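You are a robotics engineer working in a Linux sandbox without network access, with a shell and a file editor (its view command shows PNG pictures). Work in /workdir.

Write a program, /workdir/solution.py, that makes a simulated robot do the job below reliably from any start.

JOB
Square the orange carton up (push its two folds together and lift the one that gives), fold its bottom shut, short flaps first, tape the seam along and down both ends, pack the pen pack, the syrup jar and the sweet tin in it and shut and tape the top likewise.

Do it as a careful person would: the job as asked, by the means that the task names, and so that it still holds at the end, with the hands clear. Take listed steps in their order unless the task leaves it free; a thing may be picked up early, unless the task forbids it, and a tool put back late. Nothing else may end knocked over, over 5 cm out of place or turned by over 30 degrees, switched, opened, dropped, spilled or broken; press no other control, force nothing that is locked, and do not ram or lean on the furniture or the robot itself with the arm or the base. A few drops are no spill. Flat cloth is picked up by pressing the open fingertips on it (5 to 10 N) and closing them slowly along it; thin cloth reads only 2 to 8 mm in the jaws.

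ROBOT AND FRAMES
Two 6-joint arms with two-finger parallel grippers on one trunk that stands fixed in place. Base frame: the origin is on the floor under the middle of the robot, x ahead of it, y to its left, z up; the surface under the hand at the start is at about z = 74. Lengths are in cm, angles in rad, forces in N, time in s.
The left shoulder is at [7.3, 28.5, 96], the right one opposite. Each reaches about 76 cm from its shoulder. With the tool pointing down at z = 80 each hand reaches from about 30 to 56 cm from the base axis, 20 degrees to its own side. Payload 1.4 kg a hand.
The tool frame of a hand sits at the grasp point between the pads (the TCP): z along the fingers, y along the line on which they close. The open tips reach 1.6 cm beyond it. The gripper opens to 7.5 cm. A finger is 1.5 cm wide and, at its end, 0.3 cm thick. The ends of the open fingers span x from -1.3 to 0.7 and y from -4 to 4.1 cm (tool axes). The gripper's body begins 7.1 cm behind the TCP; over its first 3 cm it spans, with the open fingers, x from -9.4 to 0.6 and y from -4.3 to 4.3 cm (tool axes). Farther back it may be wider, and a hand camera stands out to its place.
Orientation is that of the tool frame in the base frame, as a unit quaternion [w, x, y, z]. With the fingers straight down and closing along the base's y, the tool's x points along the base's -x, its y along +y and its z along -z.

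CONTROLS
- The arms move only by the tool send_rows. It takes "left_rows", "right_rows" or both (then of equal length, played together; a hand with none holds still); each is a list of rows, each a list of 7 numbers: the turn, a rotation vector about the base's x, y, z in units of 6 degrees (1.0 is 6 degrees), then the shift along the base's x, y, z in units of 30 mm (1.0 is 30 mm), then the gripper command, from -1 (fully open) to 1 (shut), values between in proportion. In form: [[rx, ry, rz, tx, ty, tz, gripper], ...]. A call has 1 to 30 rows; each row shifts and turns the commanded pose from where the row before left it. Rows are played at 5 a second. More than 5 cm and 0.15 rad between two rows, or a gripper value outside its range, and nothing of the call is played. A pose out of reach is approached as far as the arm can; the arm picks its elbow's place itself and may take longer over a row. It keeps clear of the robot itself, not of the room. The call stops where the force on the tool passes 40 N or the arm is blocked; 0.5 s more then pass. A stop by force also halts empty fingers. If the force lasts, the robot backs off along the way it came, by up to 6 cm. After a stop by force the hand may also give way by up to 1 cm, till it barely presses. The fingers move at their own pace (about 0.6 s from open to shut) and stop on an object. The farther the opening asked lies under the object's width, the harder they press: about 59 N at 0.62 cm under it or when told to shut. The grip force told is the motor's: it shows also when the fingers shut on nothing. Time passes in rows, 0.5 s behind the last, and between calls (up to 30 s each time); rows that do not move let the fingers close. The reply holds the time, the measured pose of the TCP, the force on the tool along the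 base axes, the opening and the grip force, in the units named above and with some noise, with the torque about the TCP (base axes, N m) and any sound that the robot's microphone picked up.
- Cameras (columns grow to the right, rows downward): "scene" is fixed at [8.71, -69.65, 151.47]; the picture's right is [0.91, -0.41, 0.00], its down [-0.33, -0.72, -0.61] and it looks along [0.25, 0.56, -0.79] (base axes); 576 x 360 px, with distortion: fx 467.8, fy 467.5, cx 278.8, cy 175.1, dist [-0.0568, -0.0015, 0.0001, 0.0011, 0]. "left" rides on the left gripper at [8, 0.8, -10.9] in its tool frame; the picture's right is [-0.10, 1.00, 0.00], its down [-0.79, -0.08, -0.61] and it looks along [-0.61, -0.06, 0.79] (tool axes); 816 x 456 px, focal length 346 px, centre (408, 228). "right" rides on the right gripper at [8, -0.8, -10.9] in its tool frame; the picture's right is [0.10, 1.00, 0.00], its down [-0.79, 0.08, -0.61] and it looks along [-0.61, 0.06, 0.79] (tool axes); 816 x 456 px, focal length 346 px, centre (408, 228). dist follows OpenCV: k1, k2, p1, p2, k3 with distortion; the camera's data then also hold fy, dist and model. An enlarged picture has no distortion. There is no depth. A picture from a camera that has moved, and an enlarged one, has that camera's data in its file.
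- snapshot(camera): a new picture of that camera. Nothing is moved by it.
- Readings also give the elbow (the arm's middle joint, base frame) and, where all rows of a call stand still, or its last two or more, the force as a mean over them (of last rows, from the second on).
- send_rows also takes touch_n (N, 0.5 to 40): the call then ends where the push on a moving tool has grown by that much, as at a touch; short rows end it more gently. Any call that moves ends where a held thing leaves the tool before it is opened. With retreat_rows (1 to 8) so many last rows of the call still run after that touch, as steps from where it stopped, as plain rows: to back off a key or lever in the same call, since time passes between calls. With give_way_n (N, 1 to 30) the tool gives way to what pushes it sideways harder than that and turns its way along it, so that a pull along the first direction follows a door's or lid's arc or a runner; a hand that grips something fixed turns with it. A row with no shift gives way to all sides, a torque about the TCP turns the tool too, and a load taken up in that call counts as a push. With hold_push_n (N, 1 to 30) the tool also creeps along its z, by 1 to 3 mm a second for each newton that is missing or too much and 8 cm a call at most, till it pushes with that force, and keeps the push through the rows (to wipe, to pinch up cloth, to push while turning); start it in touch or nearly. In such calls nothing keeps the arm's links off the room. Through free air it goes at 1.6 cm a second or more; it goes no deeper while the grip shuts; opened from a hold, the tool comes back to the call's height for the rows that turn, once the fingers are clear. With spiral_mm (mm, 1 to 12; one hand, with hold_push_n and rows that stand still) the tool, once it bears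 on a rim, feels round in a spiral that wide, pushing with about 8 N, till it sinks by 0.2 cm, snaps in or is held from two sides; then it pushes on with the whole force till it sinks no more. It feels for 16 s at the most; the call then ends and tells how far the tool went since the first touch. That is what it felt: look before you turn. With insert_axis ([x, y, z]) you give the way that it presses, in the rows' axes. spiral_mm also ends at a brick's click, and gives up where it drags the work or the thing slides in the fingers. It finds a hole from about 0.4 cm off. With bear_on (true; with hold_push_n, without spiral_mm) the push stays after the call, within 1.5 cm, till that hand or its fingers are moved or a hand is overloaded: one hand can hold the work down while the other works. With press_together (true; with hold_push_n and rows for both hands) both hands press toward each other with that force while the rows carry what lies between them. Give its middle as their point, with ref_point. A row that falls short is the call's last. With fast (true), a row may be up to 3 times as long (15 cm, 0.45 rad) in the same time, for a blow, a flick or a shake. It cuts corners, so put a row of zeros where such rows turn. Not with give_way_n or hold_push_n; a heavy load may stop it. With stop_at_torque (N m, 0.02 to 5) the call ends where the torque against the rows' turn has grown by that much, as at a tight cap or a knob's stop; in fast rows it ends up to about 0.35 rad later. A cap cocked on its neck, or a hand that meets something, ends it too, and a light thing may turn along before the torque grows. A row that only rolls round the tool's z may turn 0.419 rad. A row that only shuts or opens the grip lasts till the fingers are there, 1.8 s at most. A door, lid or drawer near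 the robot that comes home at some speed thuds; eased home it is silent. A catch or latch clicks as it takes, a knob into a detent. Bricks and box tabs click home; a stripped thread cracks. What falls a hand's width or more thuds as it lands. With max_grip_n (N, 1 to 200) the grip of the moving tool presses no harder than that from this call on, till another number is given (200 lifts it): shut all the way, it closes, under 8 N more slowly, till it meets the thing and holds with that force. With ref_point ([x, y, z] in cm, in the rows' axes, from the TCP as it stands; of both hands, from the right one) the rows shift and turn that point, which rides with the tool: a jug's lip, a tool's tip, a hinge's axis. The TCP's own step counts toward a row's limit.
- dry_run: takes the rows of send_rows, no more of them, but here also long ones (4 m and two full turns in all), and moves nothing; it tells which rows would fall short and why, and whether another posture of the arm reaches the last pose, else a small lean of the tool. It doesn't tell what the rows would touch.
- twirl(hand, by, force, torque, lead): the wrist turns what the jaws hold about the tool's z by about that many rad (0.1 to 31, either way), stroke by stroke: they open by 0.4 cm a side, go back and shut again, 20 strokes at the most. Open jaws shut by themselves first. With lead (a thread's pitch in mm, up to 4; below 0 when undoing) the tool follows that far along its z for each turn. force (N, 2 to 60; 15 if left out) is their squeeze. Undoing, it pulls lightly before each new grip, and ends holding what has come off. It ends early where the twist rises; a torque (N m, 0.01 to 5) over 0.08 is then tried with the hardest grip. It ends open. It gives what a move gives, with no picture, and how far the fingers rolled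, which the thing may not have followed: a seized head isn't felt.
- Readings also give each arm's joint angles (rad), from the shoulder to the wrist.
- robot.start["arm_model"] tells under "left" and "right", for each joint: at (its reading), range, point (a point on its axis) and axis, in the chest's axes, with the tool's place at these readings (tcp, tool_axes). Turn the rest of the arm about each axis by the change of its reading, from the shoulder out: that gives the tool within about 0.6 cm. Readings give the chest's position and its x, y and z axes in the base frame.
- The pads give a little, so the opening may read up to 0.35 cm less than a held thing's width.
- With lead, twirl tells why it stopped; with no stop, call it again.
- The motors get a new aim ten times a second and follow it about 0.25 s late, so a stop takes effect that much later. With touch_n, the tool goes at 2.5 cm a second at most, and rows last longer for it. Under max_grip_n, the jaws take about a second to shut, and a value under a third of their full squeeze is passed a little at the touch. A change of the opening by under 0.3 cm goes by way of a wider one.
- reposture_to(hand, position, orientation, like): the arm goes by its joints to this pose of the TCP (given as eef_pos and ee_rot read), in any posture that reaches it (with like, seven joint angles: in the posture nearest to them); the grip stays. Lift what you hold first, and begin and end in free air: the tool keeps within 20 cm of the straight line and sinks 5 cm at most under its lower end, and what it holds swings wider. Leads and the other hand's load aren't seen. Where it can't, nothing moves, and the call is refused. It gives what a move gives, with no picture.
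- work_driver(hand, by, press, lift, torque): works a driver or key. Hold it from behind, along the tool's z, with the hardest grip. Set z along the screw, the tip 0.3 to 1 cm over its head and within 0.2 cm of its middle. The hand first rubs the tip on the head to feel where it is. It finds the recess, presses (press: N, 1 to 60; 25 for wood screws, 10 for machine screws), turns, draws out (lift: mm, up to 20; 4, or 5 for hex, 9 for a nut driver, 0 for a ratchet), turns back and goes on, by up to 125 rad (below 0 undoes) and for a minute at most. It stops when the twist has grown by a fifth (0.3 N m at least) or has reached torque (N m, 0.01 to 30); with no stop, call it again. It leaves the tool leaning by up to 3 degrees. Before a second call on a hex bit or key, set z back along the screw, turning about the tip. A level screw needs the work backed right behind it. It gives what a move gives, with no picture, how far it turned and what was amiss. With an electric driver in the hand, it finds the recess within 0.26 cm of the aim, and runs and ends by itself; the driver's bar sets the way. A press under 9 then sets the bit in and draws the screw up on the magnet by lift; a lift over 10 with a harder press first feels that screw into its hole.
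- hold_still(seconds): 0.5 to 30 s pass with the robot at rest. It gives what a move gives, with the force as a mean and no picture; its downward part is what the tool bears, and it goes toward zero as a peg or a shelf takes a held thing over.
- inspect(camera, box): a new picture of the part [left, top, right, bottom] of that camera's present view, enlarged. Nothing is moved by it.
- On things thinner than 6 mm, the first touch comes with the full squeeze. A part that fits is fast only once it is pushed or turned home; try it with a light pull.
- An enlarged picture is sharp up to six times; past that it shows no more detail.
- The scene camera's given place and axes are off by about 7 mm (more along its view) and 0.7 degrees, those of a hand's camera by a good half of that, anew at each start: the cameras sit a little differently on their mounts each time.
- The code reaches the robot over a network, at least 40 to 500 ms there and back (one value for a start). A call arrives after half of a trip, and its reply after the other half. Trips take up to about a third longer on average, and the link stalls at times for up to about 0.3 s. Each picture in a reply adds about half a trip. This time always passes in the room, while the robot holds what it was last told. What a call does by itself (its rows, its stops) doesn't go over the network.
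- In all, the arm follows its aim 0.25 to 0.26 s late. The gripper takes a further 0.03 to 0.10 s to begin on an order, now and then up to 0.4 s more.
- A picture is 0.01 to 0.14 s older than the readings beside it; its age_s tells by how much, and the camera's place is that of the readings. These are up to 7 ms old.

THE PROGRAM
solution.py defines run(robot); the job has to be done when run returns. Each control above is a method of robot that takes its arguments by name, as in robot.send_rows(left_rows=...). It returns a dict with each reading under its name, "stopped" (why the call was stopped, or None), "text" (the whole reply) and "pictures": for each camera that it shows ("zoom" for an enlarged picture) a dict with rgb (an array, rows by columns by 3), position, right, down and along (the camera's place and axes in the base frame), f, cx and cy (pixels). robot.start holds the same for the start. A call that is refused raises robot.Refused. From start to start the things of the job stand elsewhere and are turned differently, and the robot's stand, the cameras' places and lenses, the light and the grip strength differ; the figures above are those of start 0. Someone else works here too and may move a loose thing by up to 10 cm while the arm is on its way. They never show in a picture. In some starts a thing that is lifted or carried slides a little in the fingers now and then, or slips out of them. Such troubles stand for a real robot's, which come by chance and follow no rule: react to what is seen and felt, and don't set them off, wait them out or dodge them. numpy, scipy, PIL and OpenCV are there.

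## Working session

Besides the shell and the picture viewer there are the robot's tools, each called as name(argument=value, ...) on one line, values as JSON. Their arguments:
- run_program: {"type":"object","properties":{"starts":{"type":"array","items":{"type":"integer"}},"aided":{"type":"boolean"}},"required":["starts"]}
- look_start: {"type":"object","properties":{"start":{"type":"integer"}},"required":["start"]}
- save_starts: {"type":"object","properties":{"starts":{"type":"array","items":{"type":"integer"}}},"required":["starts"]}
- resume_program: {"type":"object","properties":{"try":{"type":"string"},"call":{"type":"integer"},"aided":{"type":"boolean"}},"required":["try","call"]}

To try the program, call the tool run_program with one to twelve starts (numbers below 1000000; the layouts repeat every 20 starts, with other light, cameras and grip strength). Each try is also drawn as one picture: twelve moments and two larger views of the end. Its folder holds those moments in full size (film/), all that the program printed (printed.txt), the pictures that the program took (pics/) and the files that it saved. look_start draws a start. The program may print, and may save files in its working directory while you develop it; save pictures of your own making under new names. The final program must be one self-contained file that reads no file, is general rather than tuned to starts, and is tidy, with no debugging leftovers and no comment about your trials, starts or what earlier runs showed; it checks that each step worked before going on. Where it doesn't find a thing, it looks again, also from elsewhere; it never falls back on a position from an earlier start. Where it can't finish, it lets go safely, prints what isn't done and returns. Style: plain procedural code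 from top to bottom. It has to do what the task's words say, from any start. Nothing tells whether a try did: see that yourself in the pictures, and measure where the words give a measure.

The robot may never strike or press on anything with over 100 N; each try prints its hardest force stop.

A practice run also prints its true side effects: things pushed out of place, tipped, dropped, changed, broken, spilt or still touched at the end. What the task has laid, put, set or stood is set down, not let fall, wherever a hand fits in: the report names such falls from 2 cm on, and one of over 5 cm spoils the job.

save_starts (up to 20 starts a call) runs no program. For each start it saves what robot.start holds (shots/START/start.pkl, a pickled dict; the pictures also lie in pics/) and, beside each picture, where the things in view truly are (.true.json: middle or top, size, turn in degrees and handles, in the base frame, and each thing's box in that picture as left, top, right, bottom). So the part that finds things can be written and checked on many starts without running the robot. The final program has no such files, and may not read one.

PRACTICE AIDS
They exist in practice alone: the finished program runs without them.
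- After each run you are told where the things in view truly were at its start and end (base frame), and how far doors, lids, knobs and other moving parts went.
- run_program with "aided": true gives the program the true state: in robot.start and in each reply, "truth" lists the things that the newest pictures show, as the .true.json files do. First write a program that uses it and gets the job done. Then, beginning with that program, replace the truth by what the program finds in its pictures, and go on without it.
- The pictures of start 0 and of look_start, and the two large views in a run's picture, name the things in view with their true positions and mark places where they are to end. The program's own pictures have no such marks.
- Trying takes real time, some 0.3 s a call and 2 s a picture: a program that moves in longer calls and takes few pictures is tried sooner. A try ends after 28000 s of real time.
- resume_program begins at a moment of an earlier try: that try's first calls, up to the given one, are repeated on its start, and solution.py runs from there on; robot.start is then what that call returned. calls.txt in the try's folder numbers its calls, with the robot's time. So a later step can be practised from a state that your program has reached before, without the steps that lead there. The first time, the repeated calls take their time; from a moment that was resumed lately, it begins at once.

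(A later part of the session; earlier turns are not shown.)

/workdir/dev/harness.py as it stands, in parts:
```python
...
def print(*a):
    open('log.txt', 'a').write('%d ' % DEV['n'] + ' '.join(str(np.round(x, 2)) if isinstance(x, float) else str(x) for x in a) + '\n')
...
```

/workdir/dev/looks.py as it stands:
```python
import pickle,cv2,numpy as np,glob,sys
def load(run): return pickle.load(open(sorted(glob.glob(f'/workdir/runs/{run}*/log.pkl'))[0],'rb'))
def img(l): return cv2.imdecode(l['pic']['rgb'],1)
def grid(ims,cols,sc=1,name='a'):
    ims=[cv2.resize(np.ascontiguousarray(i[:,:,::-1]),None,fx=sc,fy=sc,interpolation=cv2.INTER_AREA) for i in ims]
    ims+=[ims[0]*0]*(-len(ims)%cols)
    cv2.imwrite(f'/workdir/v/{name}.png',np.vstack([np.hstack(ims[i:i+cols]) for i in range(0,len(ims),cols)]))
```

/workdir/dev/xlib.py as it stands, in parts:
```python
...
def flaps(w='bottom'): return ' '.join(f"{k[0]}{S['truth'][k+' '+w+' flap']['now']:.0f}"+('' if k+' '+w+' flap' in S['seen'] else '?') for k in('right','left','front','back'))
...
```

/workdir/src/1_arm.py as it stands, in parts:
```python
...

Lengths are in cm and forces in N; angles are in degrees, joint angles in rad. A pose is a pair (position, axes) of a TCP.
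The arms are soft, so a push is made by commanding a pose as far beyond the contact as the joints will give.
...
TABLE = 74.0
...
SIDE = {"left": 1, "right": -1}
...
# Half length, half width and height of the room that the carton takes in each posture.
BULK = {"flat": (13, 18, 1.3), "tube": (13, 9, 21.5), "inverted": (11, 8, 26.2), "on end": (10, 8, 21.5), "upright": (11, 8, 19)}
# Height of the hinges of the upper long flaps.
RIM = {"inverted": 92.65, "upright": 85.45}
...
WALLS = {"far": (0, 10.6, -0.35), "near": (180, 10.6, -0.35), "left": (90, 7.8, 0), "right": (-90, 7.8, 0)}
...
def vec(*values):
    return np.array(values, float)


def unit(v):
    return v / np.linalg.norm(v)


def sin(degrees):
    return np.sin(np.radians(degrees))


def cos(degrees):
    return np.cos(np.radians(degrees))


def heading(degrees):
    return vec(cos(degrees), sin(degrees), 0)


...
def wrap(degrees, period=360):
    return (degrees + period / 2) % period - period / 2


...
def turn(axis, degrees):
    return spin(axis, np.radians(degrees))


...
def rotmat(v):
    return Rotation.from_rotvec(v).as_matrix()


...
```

View /workdir/v/a.png

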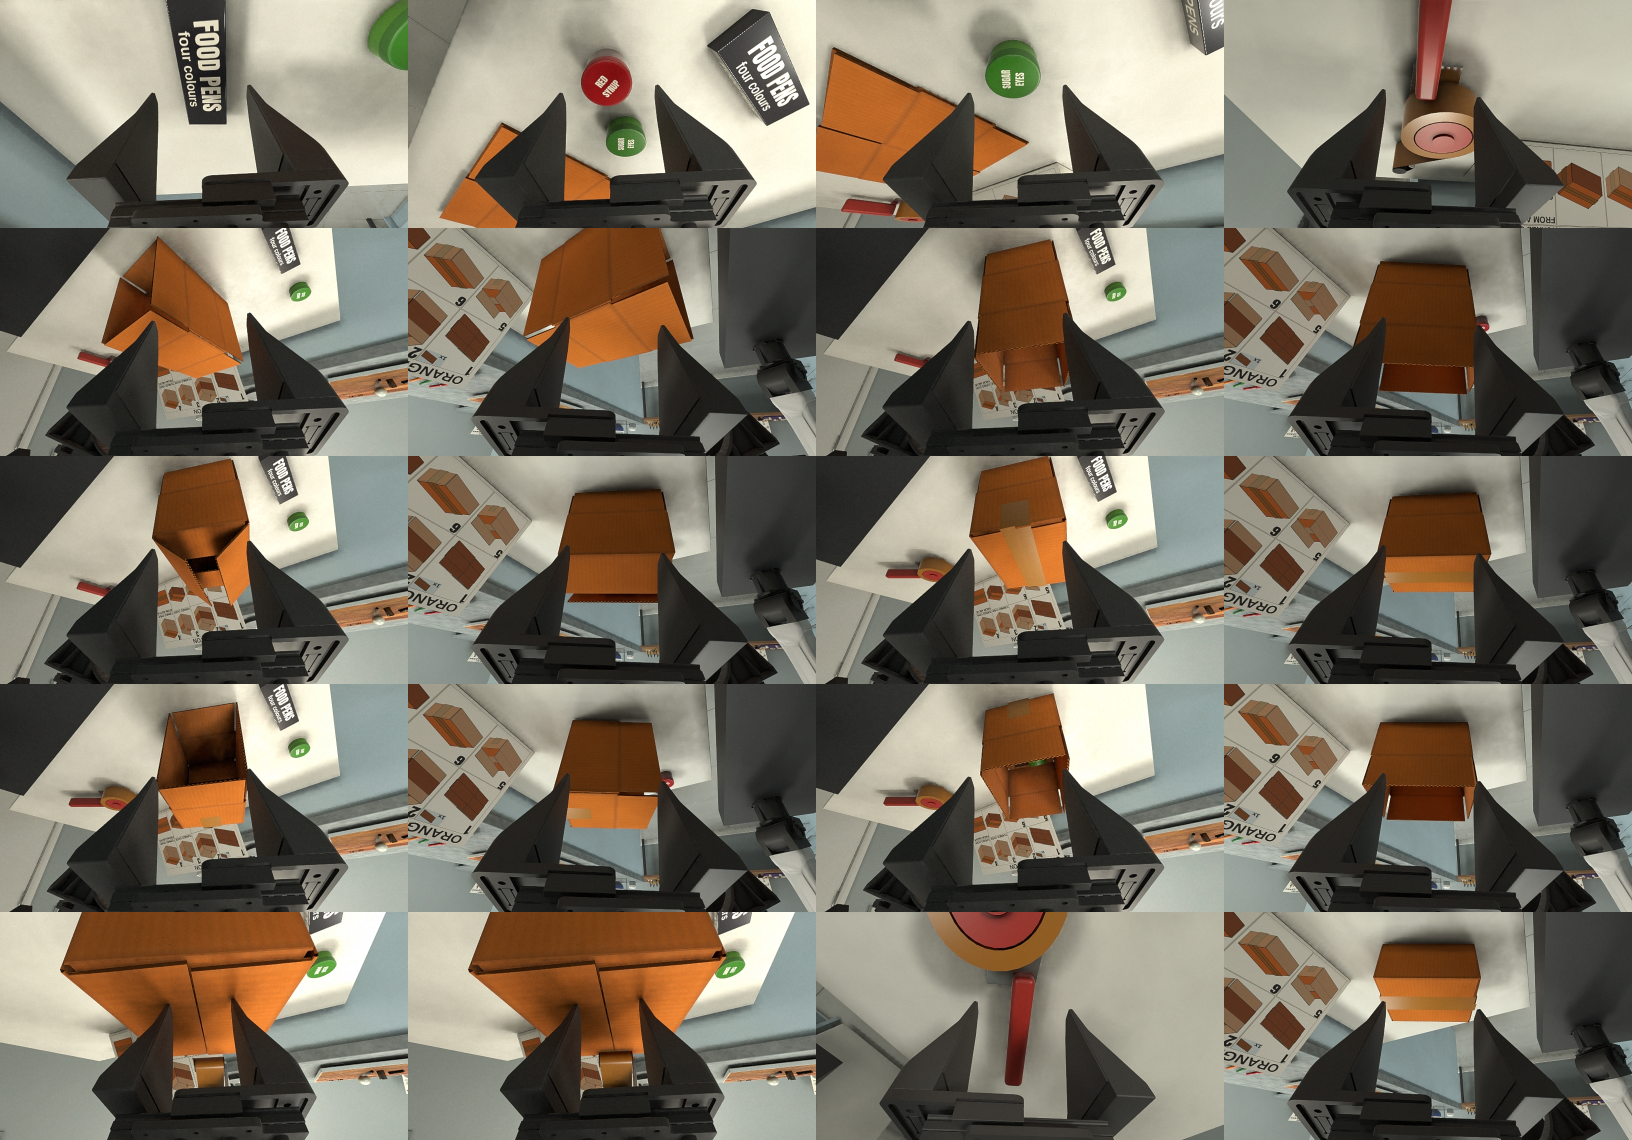

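```bash
cd /workdir && cat > dev/fit0.py <<'E'
# The robot's own open fingers in the left camera's picture.
FINGERS = np.array([(135, 370), (312, 175), (325, 175), (338, 215), (338, 345), (505, 345), (484, 185), (500, 160), (545, 205), (655, 295),
                    (715, 370), (715, 456), (135, 456)])


def ramp(value, low, high):
    return np.clip((value - low) / (high - low), 0, 1)


def colour_map(rgb, colour):
    """How well each pixel has a colour, from 0 to 1."""
    hue, saturation, value = cv2.split(cv2.cvtColor(cv2.GaussianBlur(rgb.astype(np.float32), (0, 0), 0.8), cv2.COLOR_RGB2HSV))
    if colour == "black":
        around = cv2.morphologyEx(value, cv2.MORPH_CLOSE, np.ones((161, 161)))
        return ramp(value / (around + 1), 0.62, 0.35) * ramp(saturation, 0.55, 0.4)
    middle, width, pale = {"orange": (26, 14, 0.48), "red": (358, 11, 0.3), "green": (115, 35, 0.25)}[colour]
    return ramp(np.abs(wrap(hue - middle)), width + 4, width - 2) * ramp(saturation, pale - 0.12, pale + 0.12)


def make_view(hand, picture, pose):
    hidden = np.zeros(picture["rgb"].shape[:2], np.uint8)
    cv2.fillPoly(hidden, [FINGERS], 1)
    hidden = cv2.dilate(hidden, np.ones((17, 17)))[:, ::SIDE[hand]]
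    return {**picture, "hand": hand, "pose": pose, "free": hidden == 0}


def camera(view, error):
    """The true place and axes of a view's camera, if its hand is turned about the TCP (degrees) and shifted by error, in the tool's axes."""
    position, axes = view["pose"]
    twist = rotmat(axes @ np.radians(error[:3]))
    return position + axes @ error[3:] + twist @ (view["position"] - position), twist @ np.column_stack([view["right"], view["down"], view["along"]])


def project(view, error, points):
    place, axes = camera(view, error)
    local = (points - place) @ axes
    return local[..., :2] / np.maximum(local[..., 2:], 1) * view["f"] + (view["cx"], view["cy"])


def ground(view, error, pixel, height):
    """The point at this height that a pixel shows."""
    place, axes = camera(view, error)
    ray = axes @ vec(pixel[0] - view["cx"], pixel[1] - view["cy"], view["f"])
    return place + ray * (height - place[2]) / min(ray[2], -1)


def slab(middle, *sides):
    """The corners of a box with these three edges."""
    return middle + (np.array(list(itertools.product((-0.5, 0.5), repeat=3)))) @ np.array(sides)


def drum(x, y, radius, bottom, top):
    return np.array([vec(x, y, z) + heading(way) * radius for way in range(0, 360, 20) for z in (bottom, top)])


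def carton_parts(posture, shear, flaps):
    """The carton's panels, from its middle on the table and with its seam along x."""
    if posture == "flat":
        return [slab(Z * 0.6, X * 26.2, Y * 36.6 - Z * 0.5, Z * 0.8)]
    standing = posture in RIM
    sides = (X * 10.68, heading(90 - shear) * 7.68) if standing else (turn(X, shear) @ Z * 10.68, Y * 7.68)
    axis, parts = Z if standing else -X, []
    middle = {"inverted": Z * 13.1, "upright": Z * 5.9, "tube": sides[0] * Z + Z * 0.2, "on end": vec(3.5, 0, 10.9)}[posture]
    for wall, (reach, span) in zip(("far", "near", "left", "right"), ((sides[0], sides[1]), (-sides[0], sides[1]), (sides[1], sides[0]), (-sides[1], sides[0]))):
        out = unit(reach - unit(span) * (reach @ unit(span)))
        half = 5.55 + WALLS[wall][2]
        parts.append(slab(middle + reach, span * 2, axis * half * 2, out * 0.35))
        for end, angle in ((1, flaps[wall] * standing), (-1, 90 * (posture in ("on end", "upright")))):
            way = axis * end * cos(angle) - out * sin(angle)
            parts.append(slab(middle + reach + axis * end * half + way * 3.78, span * 2 - unit(span) * 0.7, way * 7.55, np.cross(way, unit(span)) * 0.35))
    return parts


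def silhouette(view, outlines):
    mask = np.zeros(view["free"].shape, np.uint8)
    for corners in outlines:
        cv2.fillConvexPoly(mask, cv2.convexHull(np.int32(corners * 16)), 1, shift=4)
    return mask


def pixels(image, points):
    points = np.float32(points)
    return cv2.remap(np.float32(image), points[..., 0], points[..., 1], cv2.INTER_LINEAR)


def edge_misses(view, colour, corners, sizes, reach):
    """Points on the outline of a projected model, as weights of its corners; their normals; and how far out the colour ends at each."""
    starts = np.cumsum([0] + sizes)
    mask = cv2.morphologyEx(silhouette(view, np.split(corners, starts[1:-1])), cv2.MORPH_CLOSE, np.ones((5, 5)))
    weights, normals = [], []
    for first, last in zip(starts, starts[1:]):
        hull = first + cv2.convexHull(np.float32(corners[first:last]), returnPoints=False)[:, 0]
        for a, b in zip(hull, np.roll(hull, -1)):
            side = corners[b] - corners[a]
            count = min(int(np.linalg.norm(side) / 6 + 0.6), 60)
            for share in (np.arange(count) + 0.5) / max(count, 1):
                weights.append(np.bincount([a, b], [1 - share, share], len(corners)))
                normals.append(unit(vec(side[1], -side[0])))
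    weights, normals = np.array(weights).reshape(-1, len(corners)), np.array(normals).reshape(-1, 2)
    if not len(weights):
        return weights, normals, np.zeros(0)
    offsets = np.arange(-reach - 4, reach + 5)
    lines = (weights @ corners)[:, None] + normals[:, None] * offsets[None, :, None]
    profile, free = pixels(colour, lines), pixels(view["free"], lines) > 0.99
    keep = (pixels(mask, lines)[:, reach + 6] < 0.5) & free[:, reach + 2] & free[:, reach + 6]
    steps = cv2.filter2D(profile, -1, np.float32([[1, 1, 2, 2, 0, -2, -2, -1, -1]]) / 6) * cv2.erode(np.uint8(free), np.ones((1, 7)))
    best = np.argmax(steps * (1 - 0.5 * np.abs(offsets) / reach), axis=1)
    near = np.maximum(steps, 0) ** 3 * (np.abs(offsets - offsets[best][:, None]) <= 2)
    misses = np.where(steps[np.arange(len(best)), best] > 0.25, near @ offsets / (near.sum(axis=1) + 1e-9), 999)
    return weights[keep], normals[keep], misses[keep]


def fit(views, colour, shape, guess, spread, errors, error_spread, reaches=(40, 40, 25, 25, 15, 10, 6, 4)):
    def corners(values):
        return np.vstack(shape(*values[3:])) @ turn(Z, values[2]).T + vec(*values[:2], TABLE)

    size, sizes = len(guess), [len(part) for part in shape(*guess[3:])]
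    prior, spreads = np.concatenate([guess, *errors]), np.concatenate([spread] + [error_spread] * len(views))
    values = prior.copy()
    for view in views:
        if colour not in view:
            view[colour] = colour_map(view["rgb"], colour)
    for reach in reaches:
        nudged = [values] + list(values + np.eye(len(values)) * 0.01)
        points = [corners(v[:size]) for v in nudged[:size + 1]]
        points += points[:1] * (len(values) - size)
        rows, wanted, shares = [np.diag(1 / spreads)], [(prior - values) / spreads], []
        for k, view in enumerate(views):
            drawn = np.array([project(view, v[size + 6 * k:][:6], p) for v, p in zip(nudged, points)])
            weights, normals, misses = edge_misses(view, view[colour], drawn[0], sizes, reach)
            slopes = np.einsum("psk,sk->sp", weights @ ((drawn[1:] - drawn[0]) * 100), normals)
            trust = 1 / (1 + (misses * 2.5 / reach) ** 2) / (1.5 + reach / 5) * (misses < 999)
            rows.append(slopes * trust[:, None])
            wanted.append(misses * trust)
            shares.append((np.abs(misses) < 2.5).sum() / (len(misses) + 3))
            view["drawn"] = weights @ drawn[0], misses
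        values = values + np.linalg.lstsq(np.vstack(rows), np.concatenate(wanted), rcond=None)[0]
    return min(shares), values[:size], values[size:].reshape(-1, 6)
E
cat > dev/vt.py <<'E'
import sys,os,time;sys.path.insert(0,'/workdir')
exec(open('/workdir/src/1_arm.py').read())
exec(open('/workdir/dev/fit0.py').read())
from looks import *
np.set_printoptions(precision=1,suppress=True,linewidth=200)
def V(l): return make_view(l['hand'],{**{k:np.array(v) for k,v in l['pic'].items()},'rgb':img(l)},l['pose'][l['hand']])
def draw(v):
    im=v['rgb'].copy()
    for p,m in zip(*v.get('drawn',((),()))): cv2.circle(im,tuple(np.int32(p.round()).tolist()),2,(0,255,0) if abs(m)<2.5 else (0,0,255),-1)
    return im
def pairs(run):
    L=load(run)['looks'];return [(L[i-1],l) for i,l in enumerate(L) if 'true' in l]
E
cat > /tmp/a.py <<'E'
from vt import *
ims=[]
for run in ('062_start12','062_start6','062_start19'):
  seen=set();print(run)
  for a,b in pairs(run):
    c=b['true'];key=(c['posture'],round(c.get('right',0)/45))
    if key in seen: continue
    seen.add(key);vs=[V(a),V(b)];t=time.time()
    sh=lambda s:carton_parts(c['posture'],s,{w:c.get(w,0) for w in WALLS})
    q,p,e=fit(vs,'orange',sh,vec(*c['centre'][:2],c['seam'],c.get('shear',0)),vec(.01,.01,.01,.1 if c['posture']!='tube' else 10),np.zeros((2,6)),vec(4,4,4,1,1,1))
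    print(key,'%.2f'%q,e[0],e[1],*([p[3],c['shear']] if c['posture']=='tube' else []),'%.1fs'%(time.time()-t))
    if run=='062_start6': ims+=[draw(v) for v in vs]
grid(ims[:12],4,.55)
E
./py /tmp/a.py | sed 's/  */ /g'
```

```text
062_start12
('flat', 0) 0.96 [ 0.5 -0.1 -1. 1. 1.2 -0. ] [-2.5 2. 0.6 0.2 -0.9 -0.2] 0.1s
('tube', 0) 0.98 [-0.5 0.9 -1.1 -0.1 0.3 -0.1] [ 0.4 1.9 0.4 0.3 -0.5 -0.1] -5.73367453831826 5.900000000000006 0.1s
('inverted', 0) 0.94 [-0.3 0.4 -0.2 0.2 0.6 0.1] [ 0.6 1.1 1.1 0.7 -0.3 0.2] 0.1s
('inverted', 1) 0.94 [-0.3 0.3 -0.5 0.3 0.4 0. ] [ 0.2 1.5 0.6 0.6 -0.3 -0.1] 0.1s
('inverted', 2) 0.83 [-0.2 0.6 -0.3 0.2 0.5 0.1] [ 0.7 2.3 0.8 0.2 -0.3 -0.3] 0.1s
('on end', 0) 0.82 [-0.1 0.1 0.1 0.3 0.7 0.1] [ 0.5 1.7 0.8 0.3 -0.3 -0.1] 0.1s
('upright', 0) 0.81 [ 1.8 0.6 4.2 -0.1 1.5 -0.3] [ 0.5 1.5 0.9 0.5 0.4 -0.3] 0.1s
('upright', 1) 0.72 [-0.1 0.7 -0.7 0.1 0.5 -0.4] [ 0.2 0.7 0.6 0.9 0.3 -0.3] 0.1s
('upright', 2) 0.75 [-2.9 1.9 2.1 -0.9 -0.5 -0.2] [ 0.3 2.2 1. 0.1 0.2 -0.4] 0.1s
062_start6
('flat', 0) 0.95 [-2.1 0.7 1. 1. 1.4 -0.6] [-0.6 -1.8 -0.9 1.2 -1.9 -1.3] 0.0s
('tube', 0) 0.95 [-3.7 0.9 1.8 -0.3 0.6 -0.4] [-0.2 -1.6 -1.1 0.3 -0.6 -1.1] -4.314368230319678 4.900000000000006 0.2s
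('inverted', 0) 0.91 [-3.4 -0. 1.3 0.2 0.5 -0.1] [ 0.9 -2.4 0.2 0.9 0.1 -0.9] 0.2s
('inverted', 1) 0.94 [-2.5 -0.2 2.2 0.3 1.2 -0.2] [ 0.4 -2.1 -0.2 0.7 0. -1.2] 0.1s
('inverted', 2) 0.91 [-2.9 0.1 1.6 0.1 0.8 -0.2] [ 0.5 -1.7 -0.6 0.7 -0.3 -1.2] 0.1s
('on end', 0) 0.76 [-3.1 0.2 2.5 -0. 1. 0.1] [ 0.4 -1.6 -0.7 0.3 -0.3 -1.1] 0.1s
('upright', 0) 0.89 [-1. -0.1 6.2 -0.2 1.7 -0.4] [-0.1 -2.2 -0.9 0.7 0.1 -1.4] 0.1s
('upright', 1) 0.73 [-2.8 0.2 1.5 -0.1 1. -0.5] [-0.1 -3.2 -0.9 1.2 0.3 -1.4] 0.1s
('upright', 2) 0.70 [-5.7 0.7 3.3 -0.3 -0.3 -0.5] [-0.1 -1. -0.6 -0. 0.1 -1.4] 0.1s
062_start19
('flat', 0) 0.94 [-0.1 -3.1 -2.9 1.3 -0.2 -0.4] [-0.3 3.2 -0.7 0.3 -1.1 -1.9] 0.0s
('tube', 0) 0.95 [ 0.4 -1.6 -2.4 0.1 -0.7 -0.6] [ 2.5 1.4 -0.3 0.3 -0.1 -1.1] -4.783639066861817 4.900000000000006 0.2s
('inverted', 0) 0.92 [ 0.8 -2.1 -1.7 0.5 -0.6 -0.3] [ 2.7 0.1 0. 1.1 -0. -0.6] 0.1s
('inverted', 1) 0.96 [ 0.3 -1.6 -2.9 0.2 -0.9 -0.6] [ 2. 1. -1. 0.6 -0.3 -1.1] 0.1s
```

View /workdir/v/a.png

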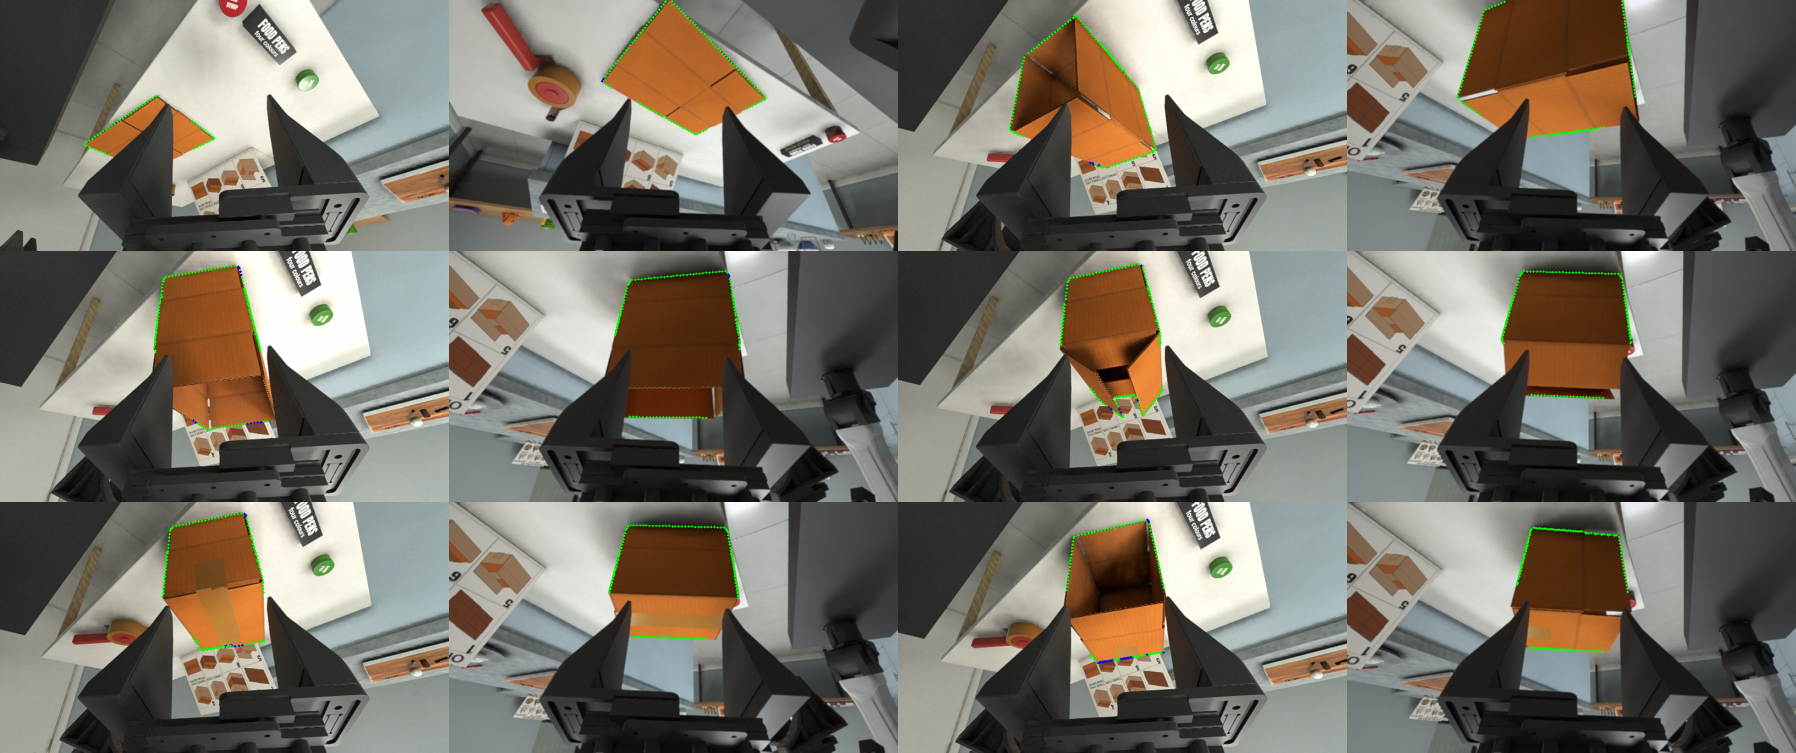

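```bash
cd /workdir && ls && wc -l src/*.py dev/*.py && cat src/1_arm.py
```

```text
dev
lg
mk
pics
py
runs
sheet
shots
solution.py
src
start0
v
   366 src/1_arm.py
    15 src/2_see.py
   662 src/3_job.py
    12 dev/calls.py
    35 dev/camerr.py
    43 dev/clear.py
     8 dev/e_pack.py
     6 dev/e_up.py
     8 dev/ed.py
    34 dev/exp_full.py
   138 dev/fit0.py
    12 dev/fitbody.py
    40 dev/fitcol.py
    52 dev/geo.py
    64 dev/harness.py
   111 dev/kin.py
    16 dev/kin0.py
     7 dev/looks.py
    42 dev/mock.py
    19 dev/reach1.py
    16 dev/reach2.py
     9 dev/reach3.py
    14 dev/rel.py
    23 dev/s1.py
    18 dev/s2.py
    13 dev/s3.py
    26 dev/s4.py
    21 dev/s5.py
    20 dev/s6.py
    32 dev/s7.py
    26 dev/s8.py
    15 dev/sq.py
    16 dev/sum.py
    16 dev/t.py
    13 dev/top.py
    32 dev/truth.py
    12 dev/vt.py
   224 dev/xlib.py
  2236 total
"""Erects a flat carton, tapes its bottom, packs three goods and tapes its top.

Lengths are in cm and forces in N; angles are in degrees, joint angles in rad. A pose is a pair (position, axes) of a TCP.
The arms are soft, so a push is made by commanding a pose as far beyond the contact as the joints will give.
"""
import itertools
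import re

import cv2
import numpy as np
from scipy.spatial.transform import Rotation

X, Y, Z = np.eye(3)
TABLE = 74.0
HANDS = ("left", "right")
SIDE = {"left": 1, "right": -1}

LOW = np.array([-2.58, -1.536, 0.035, -1.536, 0.035, -2.059])
HIGH = np.array([2.58, 2.059, 3.054, 1.536, 3.107, 2.059])
STIFFNESS = np.array([8000, 8000, 8000, 1000, 1000, 1000])
UPPER_ARM, FOREARM, CRANK = 26.4, np.hypot(24.5, 6.0), np.arctan2(6.0, 24.5)
WRIST_TO_TCP = np.array([4.4, 0, 16.63])
TIP, OPEN = 1.6, 7.5

# Both hands and the tape gun reach every side of a carton that stands here with its seam at this heading.
WORK_PLACE, WORK_SEAM = np.array([40.0, 1.0, 0.0]), -26.0
FLAT_PLACE = np.array([38.0, -10.0, 0.0])
# Half length, half width and height of the room that the carton takes in each posture.
BULK = {"flat": (13, 18, 1.3), "tube": (13, 9, 21.5), "inverted": (11, 8, 26.2), "on end": (10, 8, 21.5), "upright": (11, 8, 19)}
# Height of the hinges of the upper long flaps.
RIM = {"inverted": 92.65, "upright": 85.45}
# Each wall's heading from the seam, its distance from the middle and the height of its flap's hinge over the rim.
WALLS = {"far": (0, 10.6, -0.35), "near": (180, 10.6, -0.35), "left": (90, 7.8, 0), "right": (-90, 7.8, 0)}
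# Length, width and height.
GOODS = {"pen pack": (13.0, 4.5, 2.2), "syrup jar": (4.8, 4.8, 3.8), "sweet tin": (5.2, 5.2, 2.8)}
# The gun's frame lies where its handle is gripped: x towards the nose, z up when it lies on the table.
GUN, GUN_LEVEL, GUN_WEIGHT = "tape gun", 76.9, 4.3
GUN_ROLL, GUN_ROLLER, GUN_MASS = np.array([9.1, 2.85, 0]), np.array([19.9, -3.0, 0]), np.array([8.0, 1.7, 0])

state = {}
carton = {}
things = {}


class Trouble(Exception):
    """A step did not work, and may be tried again."""


class Defeat(Exception):
    """The job cannot be finished."""


# ---------------------------------------------------------------- geometry

def vec(*values):
    return np.array(values, float)


def unit(v):
    return v / np.linalg.norm(v)


def sin(degrees):
    return np.sin(np.radians(degrees))


def cos(degrees):
    return np.cos(np.radians(degrees))


def heading(degrees):
    return vec(cos(degrees), sin(degrees), 0)


def bearing(v):
    return np.degrees(np.arctan2(v[1], v[0]))


def wrap(degrees, period=360):
    return (degrees + period / 2) % period - period / 2


def spin(axis, angle):
    """The turn by an angle in rad about a unit axis."""
    x, y, z = axis
    cross = np.array([[0, -z, y], [z, 0, -x], [-y, x, 0]])
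    return np.eye(3) + np.sin(angle) * cross + (1 - np.cos(angle)) * cross @ cross


def turn(axis, degrees):
    return spin(axis, np.radians(degrees))


def rotvec(axes):
    return Rotation.from_matrix(axes).as_rotvec()


def rotmat(v):
    return Rotation.from_rotvec(v).as_matrix()


def down(yaw):
    """Tool axes with the fingers down and the camera on the side away from the heading yaw."""
    return turn(Z, yaw) @ np.diag([-1.0, 1.0, -1.0])


def slant(way, lean, yaw):
    """The axes down(yaw), leant so that the fingers point towards the heading way."""
    return turn(heading(way + 90), -lean) @ down(yaw)


def tip_at(point, axes):
    return point - axes[:, 2] * TIP, axes


def shifted(pose, shift):
    return pose[0] + shift, pose[1]


# ---------------------------------------------------------------- the arms

def other(hand):
    return HANDS[hand == "left"]


def shoulder(hand):
    return vec(6, 30 * SIDE[hand], 96)


def chain(hand, q):
    """The elbow, the end of the forearm and the pose at these joint angles."""
    swivel = spin(Z, q[0])
    elbow = shoulder(hand) + swivel @ (2 * X + spin(Y, q[1])[:, 2] * UPPER_ARM)
    forearm = elbow + swivel @ spin(Y, q[1] + q[2] - CRANK)[:, 2] * FOREARM
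    wrist = swivel @ spin(Y, q[1] + q[2] + q[3])
    axes = wrist @ spin(X, q[4] - np.pi / 2) @ spin(Z, q[5])
    return elbow, forearm, (forearm + wrist[:, 2] * 7.4 + axes @ WRIST_TO_TCP, axes)


def pose_of(hand, q):
    return chain(hand, q)[2]


def joints_for(hand, pose):
    wrist = pose[0] - pose[1] @ WRIST_TO_TCP - shoulder(hand)
    swivel = np.arctan2(wrist[1], wrist[0])
    axes = spin(Z, -swivel) @ pose[1]
    pitch = (np.arctan2(axes[0, 2], axes[2, 2]) + 1) % (2 * np.pi) - 1
    out, up = np.hypot(*wrist[:2]) - 2 - 7.4 * np.sin(pitch), wrist[2] - 7.4 * np.cos(pitch)
    stretch = (out ** 2 + up ** 2 - UPPER_ARM ** 2 - FOREARM ** 2) / (2 * UPPER_ARM * FOREARM)
    bend = np.arccos(np.clip(stretch, -1, 1))
    lift = np.arctan2(out, up) - np.arctan2(FOREARM * np.sin(bend), UPPER_ARM + FOREARM * np.cos(bend))
    return vec(swivel, lift, bend + CRANK - np.sqrt(2 * max(stretch - 1, 0)), pitch - lift - bend - CRANK,
               np.arccos(np.clip(axes[1, 2], -1, 1)), np.arctan2(axes[1, 0], axes[1, 1]))


def leeway(hand, pose):
    """How far (rad) the arm is from a joint's end or from full stretch; below 0 the pose is out of reach."""
    q = joints_for(hand, pose)
    return min((q - LOW).min(), (HIGH - q).min(), q[2] - CRANK - 0.15)


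def loaded(hand, pose, *loads):
    """The pose to command so that the soft arm stands at pose while it exerts these (force, point) loads."""
    q = joints_for(hand, pose)
    position, axes = pose_of(hand, q)
    torque = np.zeros(6)
    for joint, nudge in enumerate(np.eye(6) * 1e-4):
        moved, turned = pose_of(hand, q + nudge)
        for force, point in loads:
            torque[joint] += force @ (moved - position + (turned - axes) @ axes.T @ (point - pose[0])) * 1e4
    moved, turned = pose_of(hand, np.clip(q + torque / STIFFNESS, LOW, HIGH))
    return pose[0] + moved - position, turned @ axes.T @ pose[1]


def pushing(hand, point, axes, force):
    """A step that holds the fingertips at a point while they push with a force."""
    return {hand: loaded(hand, tip_at(point, axes), (force, point))}


def hand_balls(pose, gap):
    """Balls (x, y, z, radius) that cover the fingers, the gripper, its camera and the wrist."""
    balls = [(8, 0, -10.9, 2.2), (4, 0, -12, 1.2), (-4.4, 0, -11, 4), (-4.4, 0, -17, 5)]
    for side in (-1, 1):
        balls += [(0, side * (gap / 2 + 0.2), 1, 0.6), (-0.5, side * (gap / 2 + 0.5), -1.5, 1.1), (-1.5, side * (gap / 2 + 0.8), -4.5, 2),
                  (-0.7, side * 3, -8.4, 1.8), (-8.1, side * 3, -8.4, 1.8)]
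    return placed(np.array(balls), pose)


def placed(balls, pose):
    return np.c_[pose[0] + balls[:, :3] @ pose[1].T, balls[:, 3]]


def arm_balls(hand, q):
    elbow, forearm, pose = chain(hand, q)
    links = [(*(elbow + (forearm - elbow) * k / 3), 5.5) for k in range(4)]
    return np.vstack([hand_balls(pose, state["gap"][hand]), placed(state["load"][hand], pose), links])


def ball_gaps(balls, others):
    return (np.linalg.norm(balls[:, None, :3] - others[None, :, :3], axis=2) - others[None, :, 3]).min(axis=1, initial=99) - balls[:, 3]


def box_gaps(balls, centre, half, axes=np.eye(3)):
    beyond = np.abs((balls[:, :3] - centre) @ axes) - half
    return np.linalg.norm(np.maximum(beyond, 0), axis=1) + np.minimum(beyond.max(axis=1), 0) - balls[:, 3]


def clearances(balls, others):
    """How far each ball is from what lies on the table, the robot's plate and mast, the back of the table, the carton and other balls."""
    return np.array([balls[:, 2] - balls[:, 3] - TABLE - 4,
                     box_gaps(balls, vec(0, 0, 90), vec(15, 45, 2)),
                     box_gaps(balls, vec(-10, 0, 120), vec(8, 10, 40)),
                     box_gaps(balls, vec(66, -25, 86), vec(2, 38, 17), turn(Y, 36)),
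                     box_gaps(balls, carton.get("centre", WORK_PLACE) + Z * TABLE, BULK[carton.get("posture", "flat")], turn(Z, carton.get("seam", 0))),
                     ball_gaps(balls, others) - 1])


# ---------------------------------------------------------------- moving

def call(control, **arguments):
    try:
        reply = getattr(state["robot"], control)(**arguments)
    except state["robot"].Refused as refusal:
        raise Trouble(f"{control} was refused: {refusal}")
    if "left_eef_pos" in reply:
        state["reply"] = reply
    state["heard"] += str(reply.get("heard", ""))
    return reply


def measured(hand):
    w, x, y, z = state["reply"][hand + "_ee_rot"]
    return vec(*state["reply"][hand + "_eef_pos"]), Rotation.from_quat([x, y, z, w]).as_matrix()


def fingertip(hand):
    position, axes = measured(hand)
    return position + axes[:, 2] * TIP


def opening(hand):
    return state["reply"][hand + "_finger_gap"]


def between(a, b, share):
    return a[0] + (b[0] - a[0]) * share, rotmat(rotvec(b[1] @ a[1].T) * share) @ a[1]


def apart(a, b):
    """The distance and the angle (rad) between two poses."""
    return vec(np.linalg.norm(b[0] - a[0]), np.linalg.norm(rotvec(b[1] @ a[1].T)))


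def play(paths, **options):
    """Sends one call of rows, each a (pose, gap), and keeps track of the commanded poses."""
    rows, before = {}, dict(state["pose"])
    for hand, path in paths.items():
        poses = [before[hand]] + [pose for pose, _ in path]
        rows[hand + "_rows"] = [np.r_[rotvec(b[1] @ a[1].T) / np.radians(6), (b[0] - a[0]) / 3, 1 - 2 * gap / OPEN].tolist()
                                for a, (b, gap) in zip(poses, path)]
    reply = call("send_rows", **rows, **options)
    for hand, path in paths.items():
        state["pose"][hand], state["gap"][hand] = path[-1]
    short = [text for key, text in reply.items() if "out of reach" in key]
    if reply["stopped"] or short:
        for hand in paths:
            state["pose"][hand] = measured(hand)
            state["adrift"].add(hand)
        if not reply["stopped"]:
            row = int(re.search(r"\d+", short[0]).group())
            for hand, path in paths.items():
                state["pose"][hand] = between(path[row - 2][0] if row > 1 else before[hand], path[row - 1][0], 0.5)
        raise Trouble(reply["stopped"] or short[0])


def move(*steps, gaps=None, pace=2.0, **options):
    """Moves along straight lines through steps, each a dict of poses by hand, at pace cm a row.

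    gaps gives by hand the opening of the fingers, or a list of openings, one for each step.
    """
    last = dict(state["pose"])
    paths = {hand: [] for hand in HANDS if any(hand in step for step in steps)}
    openings = {hand: np.broadcast_to((gaps or {}).get(hand, state["gap"][hand]), len(steps)) for hand in paths}
    for k, step in enumerate(steps):
        count = int(max((apart(last[hand], pose) / (pace, min(0.05 * pace, 0.14))).max() for hand, pose in step.items())) + 1
        for hand, path in paths.items():
            path += [(between(last[hand], step.get(hand, last[hand]), (i + 1) / count), openings[hand][k]) for i in range(count)]
        last.update(step)
    for hand, path in paths.items():
        if min(leeway(hand, pose) for pose, _ in path) < min(leeway(hand, state["pose"][hand]), 0) - 0.03:
            raise Trouble(f"the {hand} hand cannot reach that far")
    for first in range(0, max(len(path) for path in paths.values()), 30):
        play({hand: path[first:first + 30] for hand, path in paths.items()}, **options)


def set_fingers(hand, gap, squeeze=200):
    call("send_rows", **{hand + "_rows": [[0] * 6 + [1 - 2 * gap / OPEN]] * 2}, max_grip_n=squeeze)
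    state["gap"][hand] = gap


def joint_path(hand, *corners):
    """Joint angles along straight lines through the corners, a row apart; a loaded hand goes slower."""
    path, row = [], vec(4.4, 0.13) * (0.75 if len(state["load"][hand]) else 1)
    for a, b in zip(corners, corners[1:]):
        poses = [pose_of(hand, q) for q in np.linspace(a, b, 5)]
        count = 4 * max((apart(*pair) / row).max() for pair in zip(poses, poses[1:]))
        path += list(np.linspace(a, b, int(count) + 2)[1:])
    return path


def plan(hand, joints, goal):
    """A path of joint angles that keeps clear of things: straight if it can be, else by way of the best of many detours."""
    start = joints[hand]
    others = np.vstack([arm_balls(other(hand), joints[other(hand)]), [(*shoulder(h), 3) for h in HANDS]])
    ends = [clearances(arm_balls(hand, q), others) for q in (start, goal)]

    def intrusion(path):
        total = 0
        for q in path:
            wanted = np.minimum(4, np.minimum(ends[0] + 6 * np.abs(q - start).max(), ends[1] + 6 * np.abs(q - goal).max()))
            total += ((wanted - clearances(arm_balls(hand, q), others)).max(axis=1, initial=0) ** 2).sum()
            total += 50 * (np.abs(joints_for(hand, pose_of(hand, q)) - q).max() > 0.01)
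        return total

    random = np.random.default_rng(0)
    via, best = (start + goal) / 2, joint_path(hand, start, goal)
    least = intrusion(best)
    for _ in range(150):
        if least < 1:
            break
        trial = np.clip(via + random.normal(size=6) * random.uniform(0.05, 0.45), LOW + vec(0.1, 0.3, 0.5, 0.1, 0.1, 0.1), HIGH - 0.1)
        path = joint_path(hand, start, trial, goal)
        depth = intrusion(path)
        if depth + 0.2 * len(path) < least + 0.2 * len(best):
            via, best, least = trial, path, depth
    return best


def travel(step, gaps=None):
    """Takes the hands through free air to their poses: together if they keep clear of each other, else in turn."""
    paths, joints = {}, {hand: joints_for(hand, state["pose"][hand]) for hand in HANDS}
    for hand, pose in step.items():
        if leeway(hand, pose) < -0.02:
            raise Trouble(f"the {hand} hand cannot reach that far")
        paths[hand] = plan(hand, joints, joints_for(hand, pose))
        joints[hand] = paths[hand][-1]
    rows = [{hand: path[min(k, len(path) - 1)] for hand, path in paths.items()} for k in range(max(map(len, paths.values())))]
    if len(paths) == 2:
        room = [ball_gaps(*[arm_balls(hand, q) for hand, q in row.items()]).min() for row in rows]
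        if min(room) < min(8, room[0], room[-1]):
            rows = [{hand: q} for hand, path in paths.items() for q in path]
    move(*[{hand: pose_of(hand, q) for hand, q in row.items()} for row in rows], gaps=gaps, pace=4.8)


def settle(step):
    """Travels with open hands to poses away from the work; after a stop, this also puts the commanded poses right."""
    pending = {hand: pose for hand, pose in step.items() if apart(state["pose"][hand], pose).max() > 0.01 or state["gap"][hand] < OPEN}
    if pending:
        travel(pending, gaps=dict.fromkeys(pending, OPEN))
    for hand in state["adrift"] & set(step):
        position, axes = step[hand]
        call("reposture_to", hand=hand, position=position.tolist(), orientation=np.roll(Rotation.from_matrix(axes).as_quat(), 1).tolist())
        state["adrift"].remove(hand)
```

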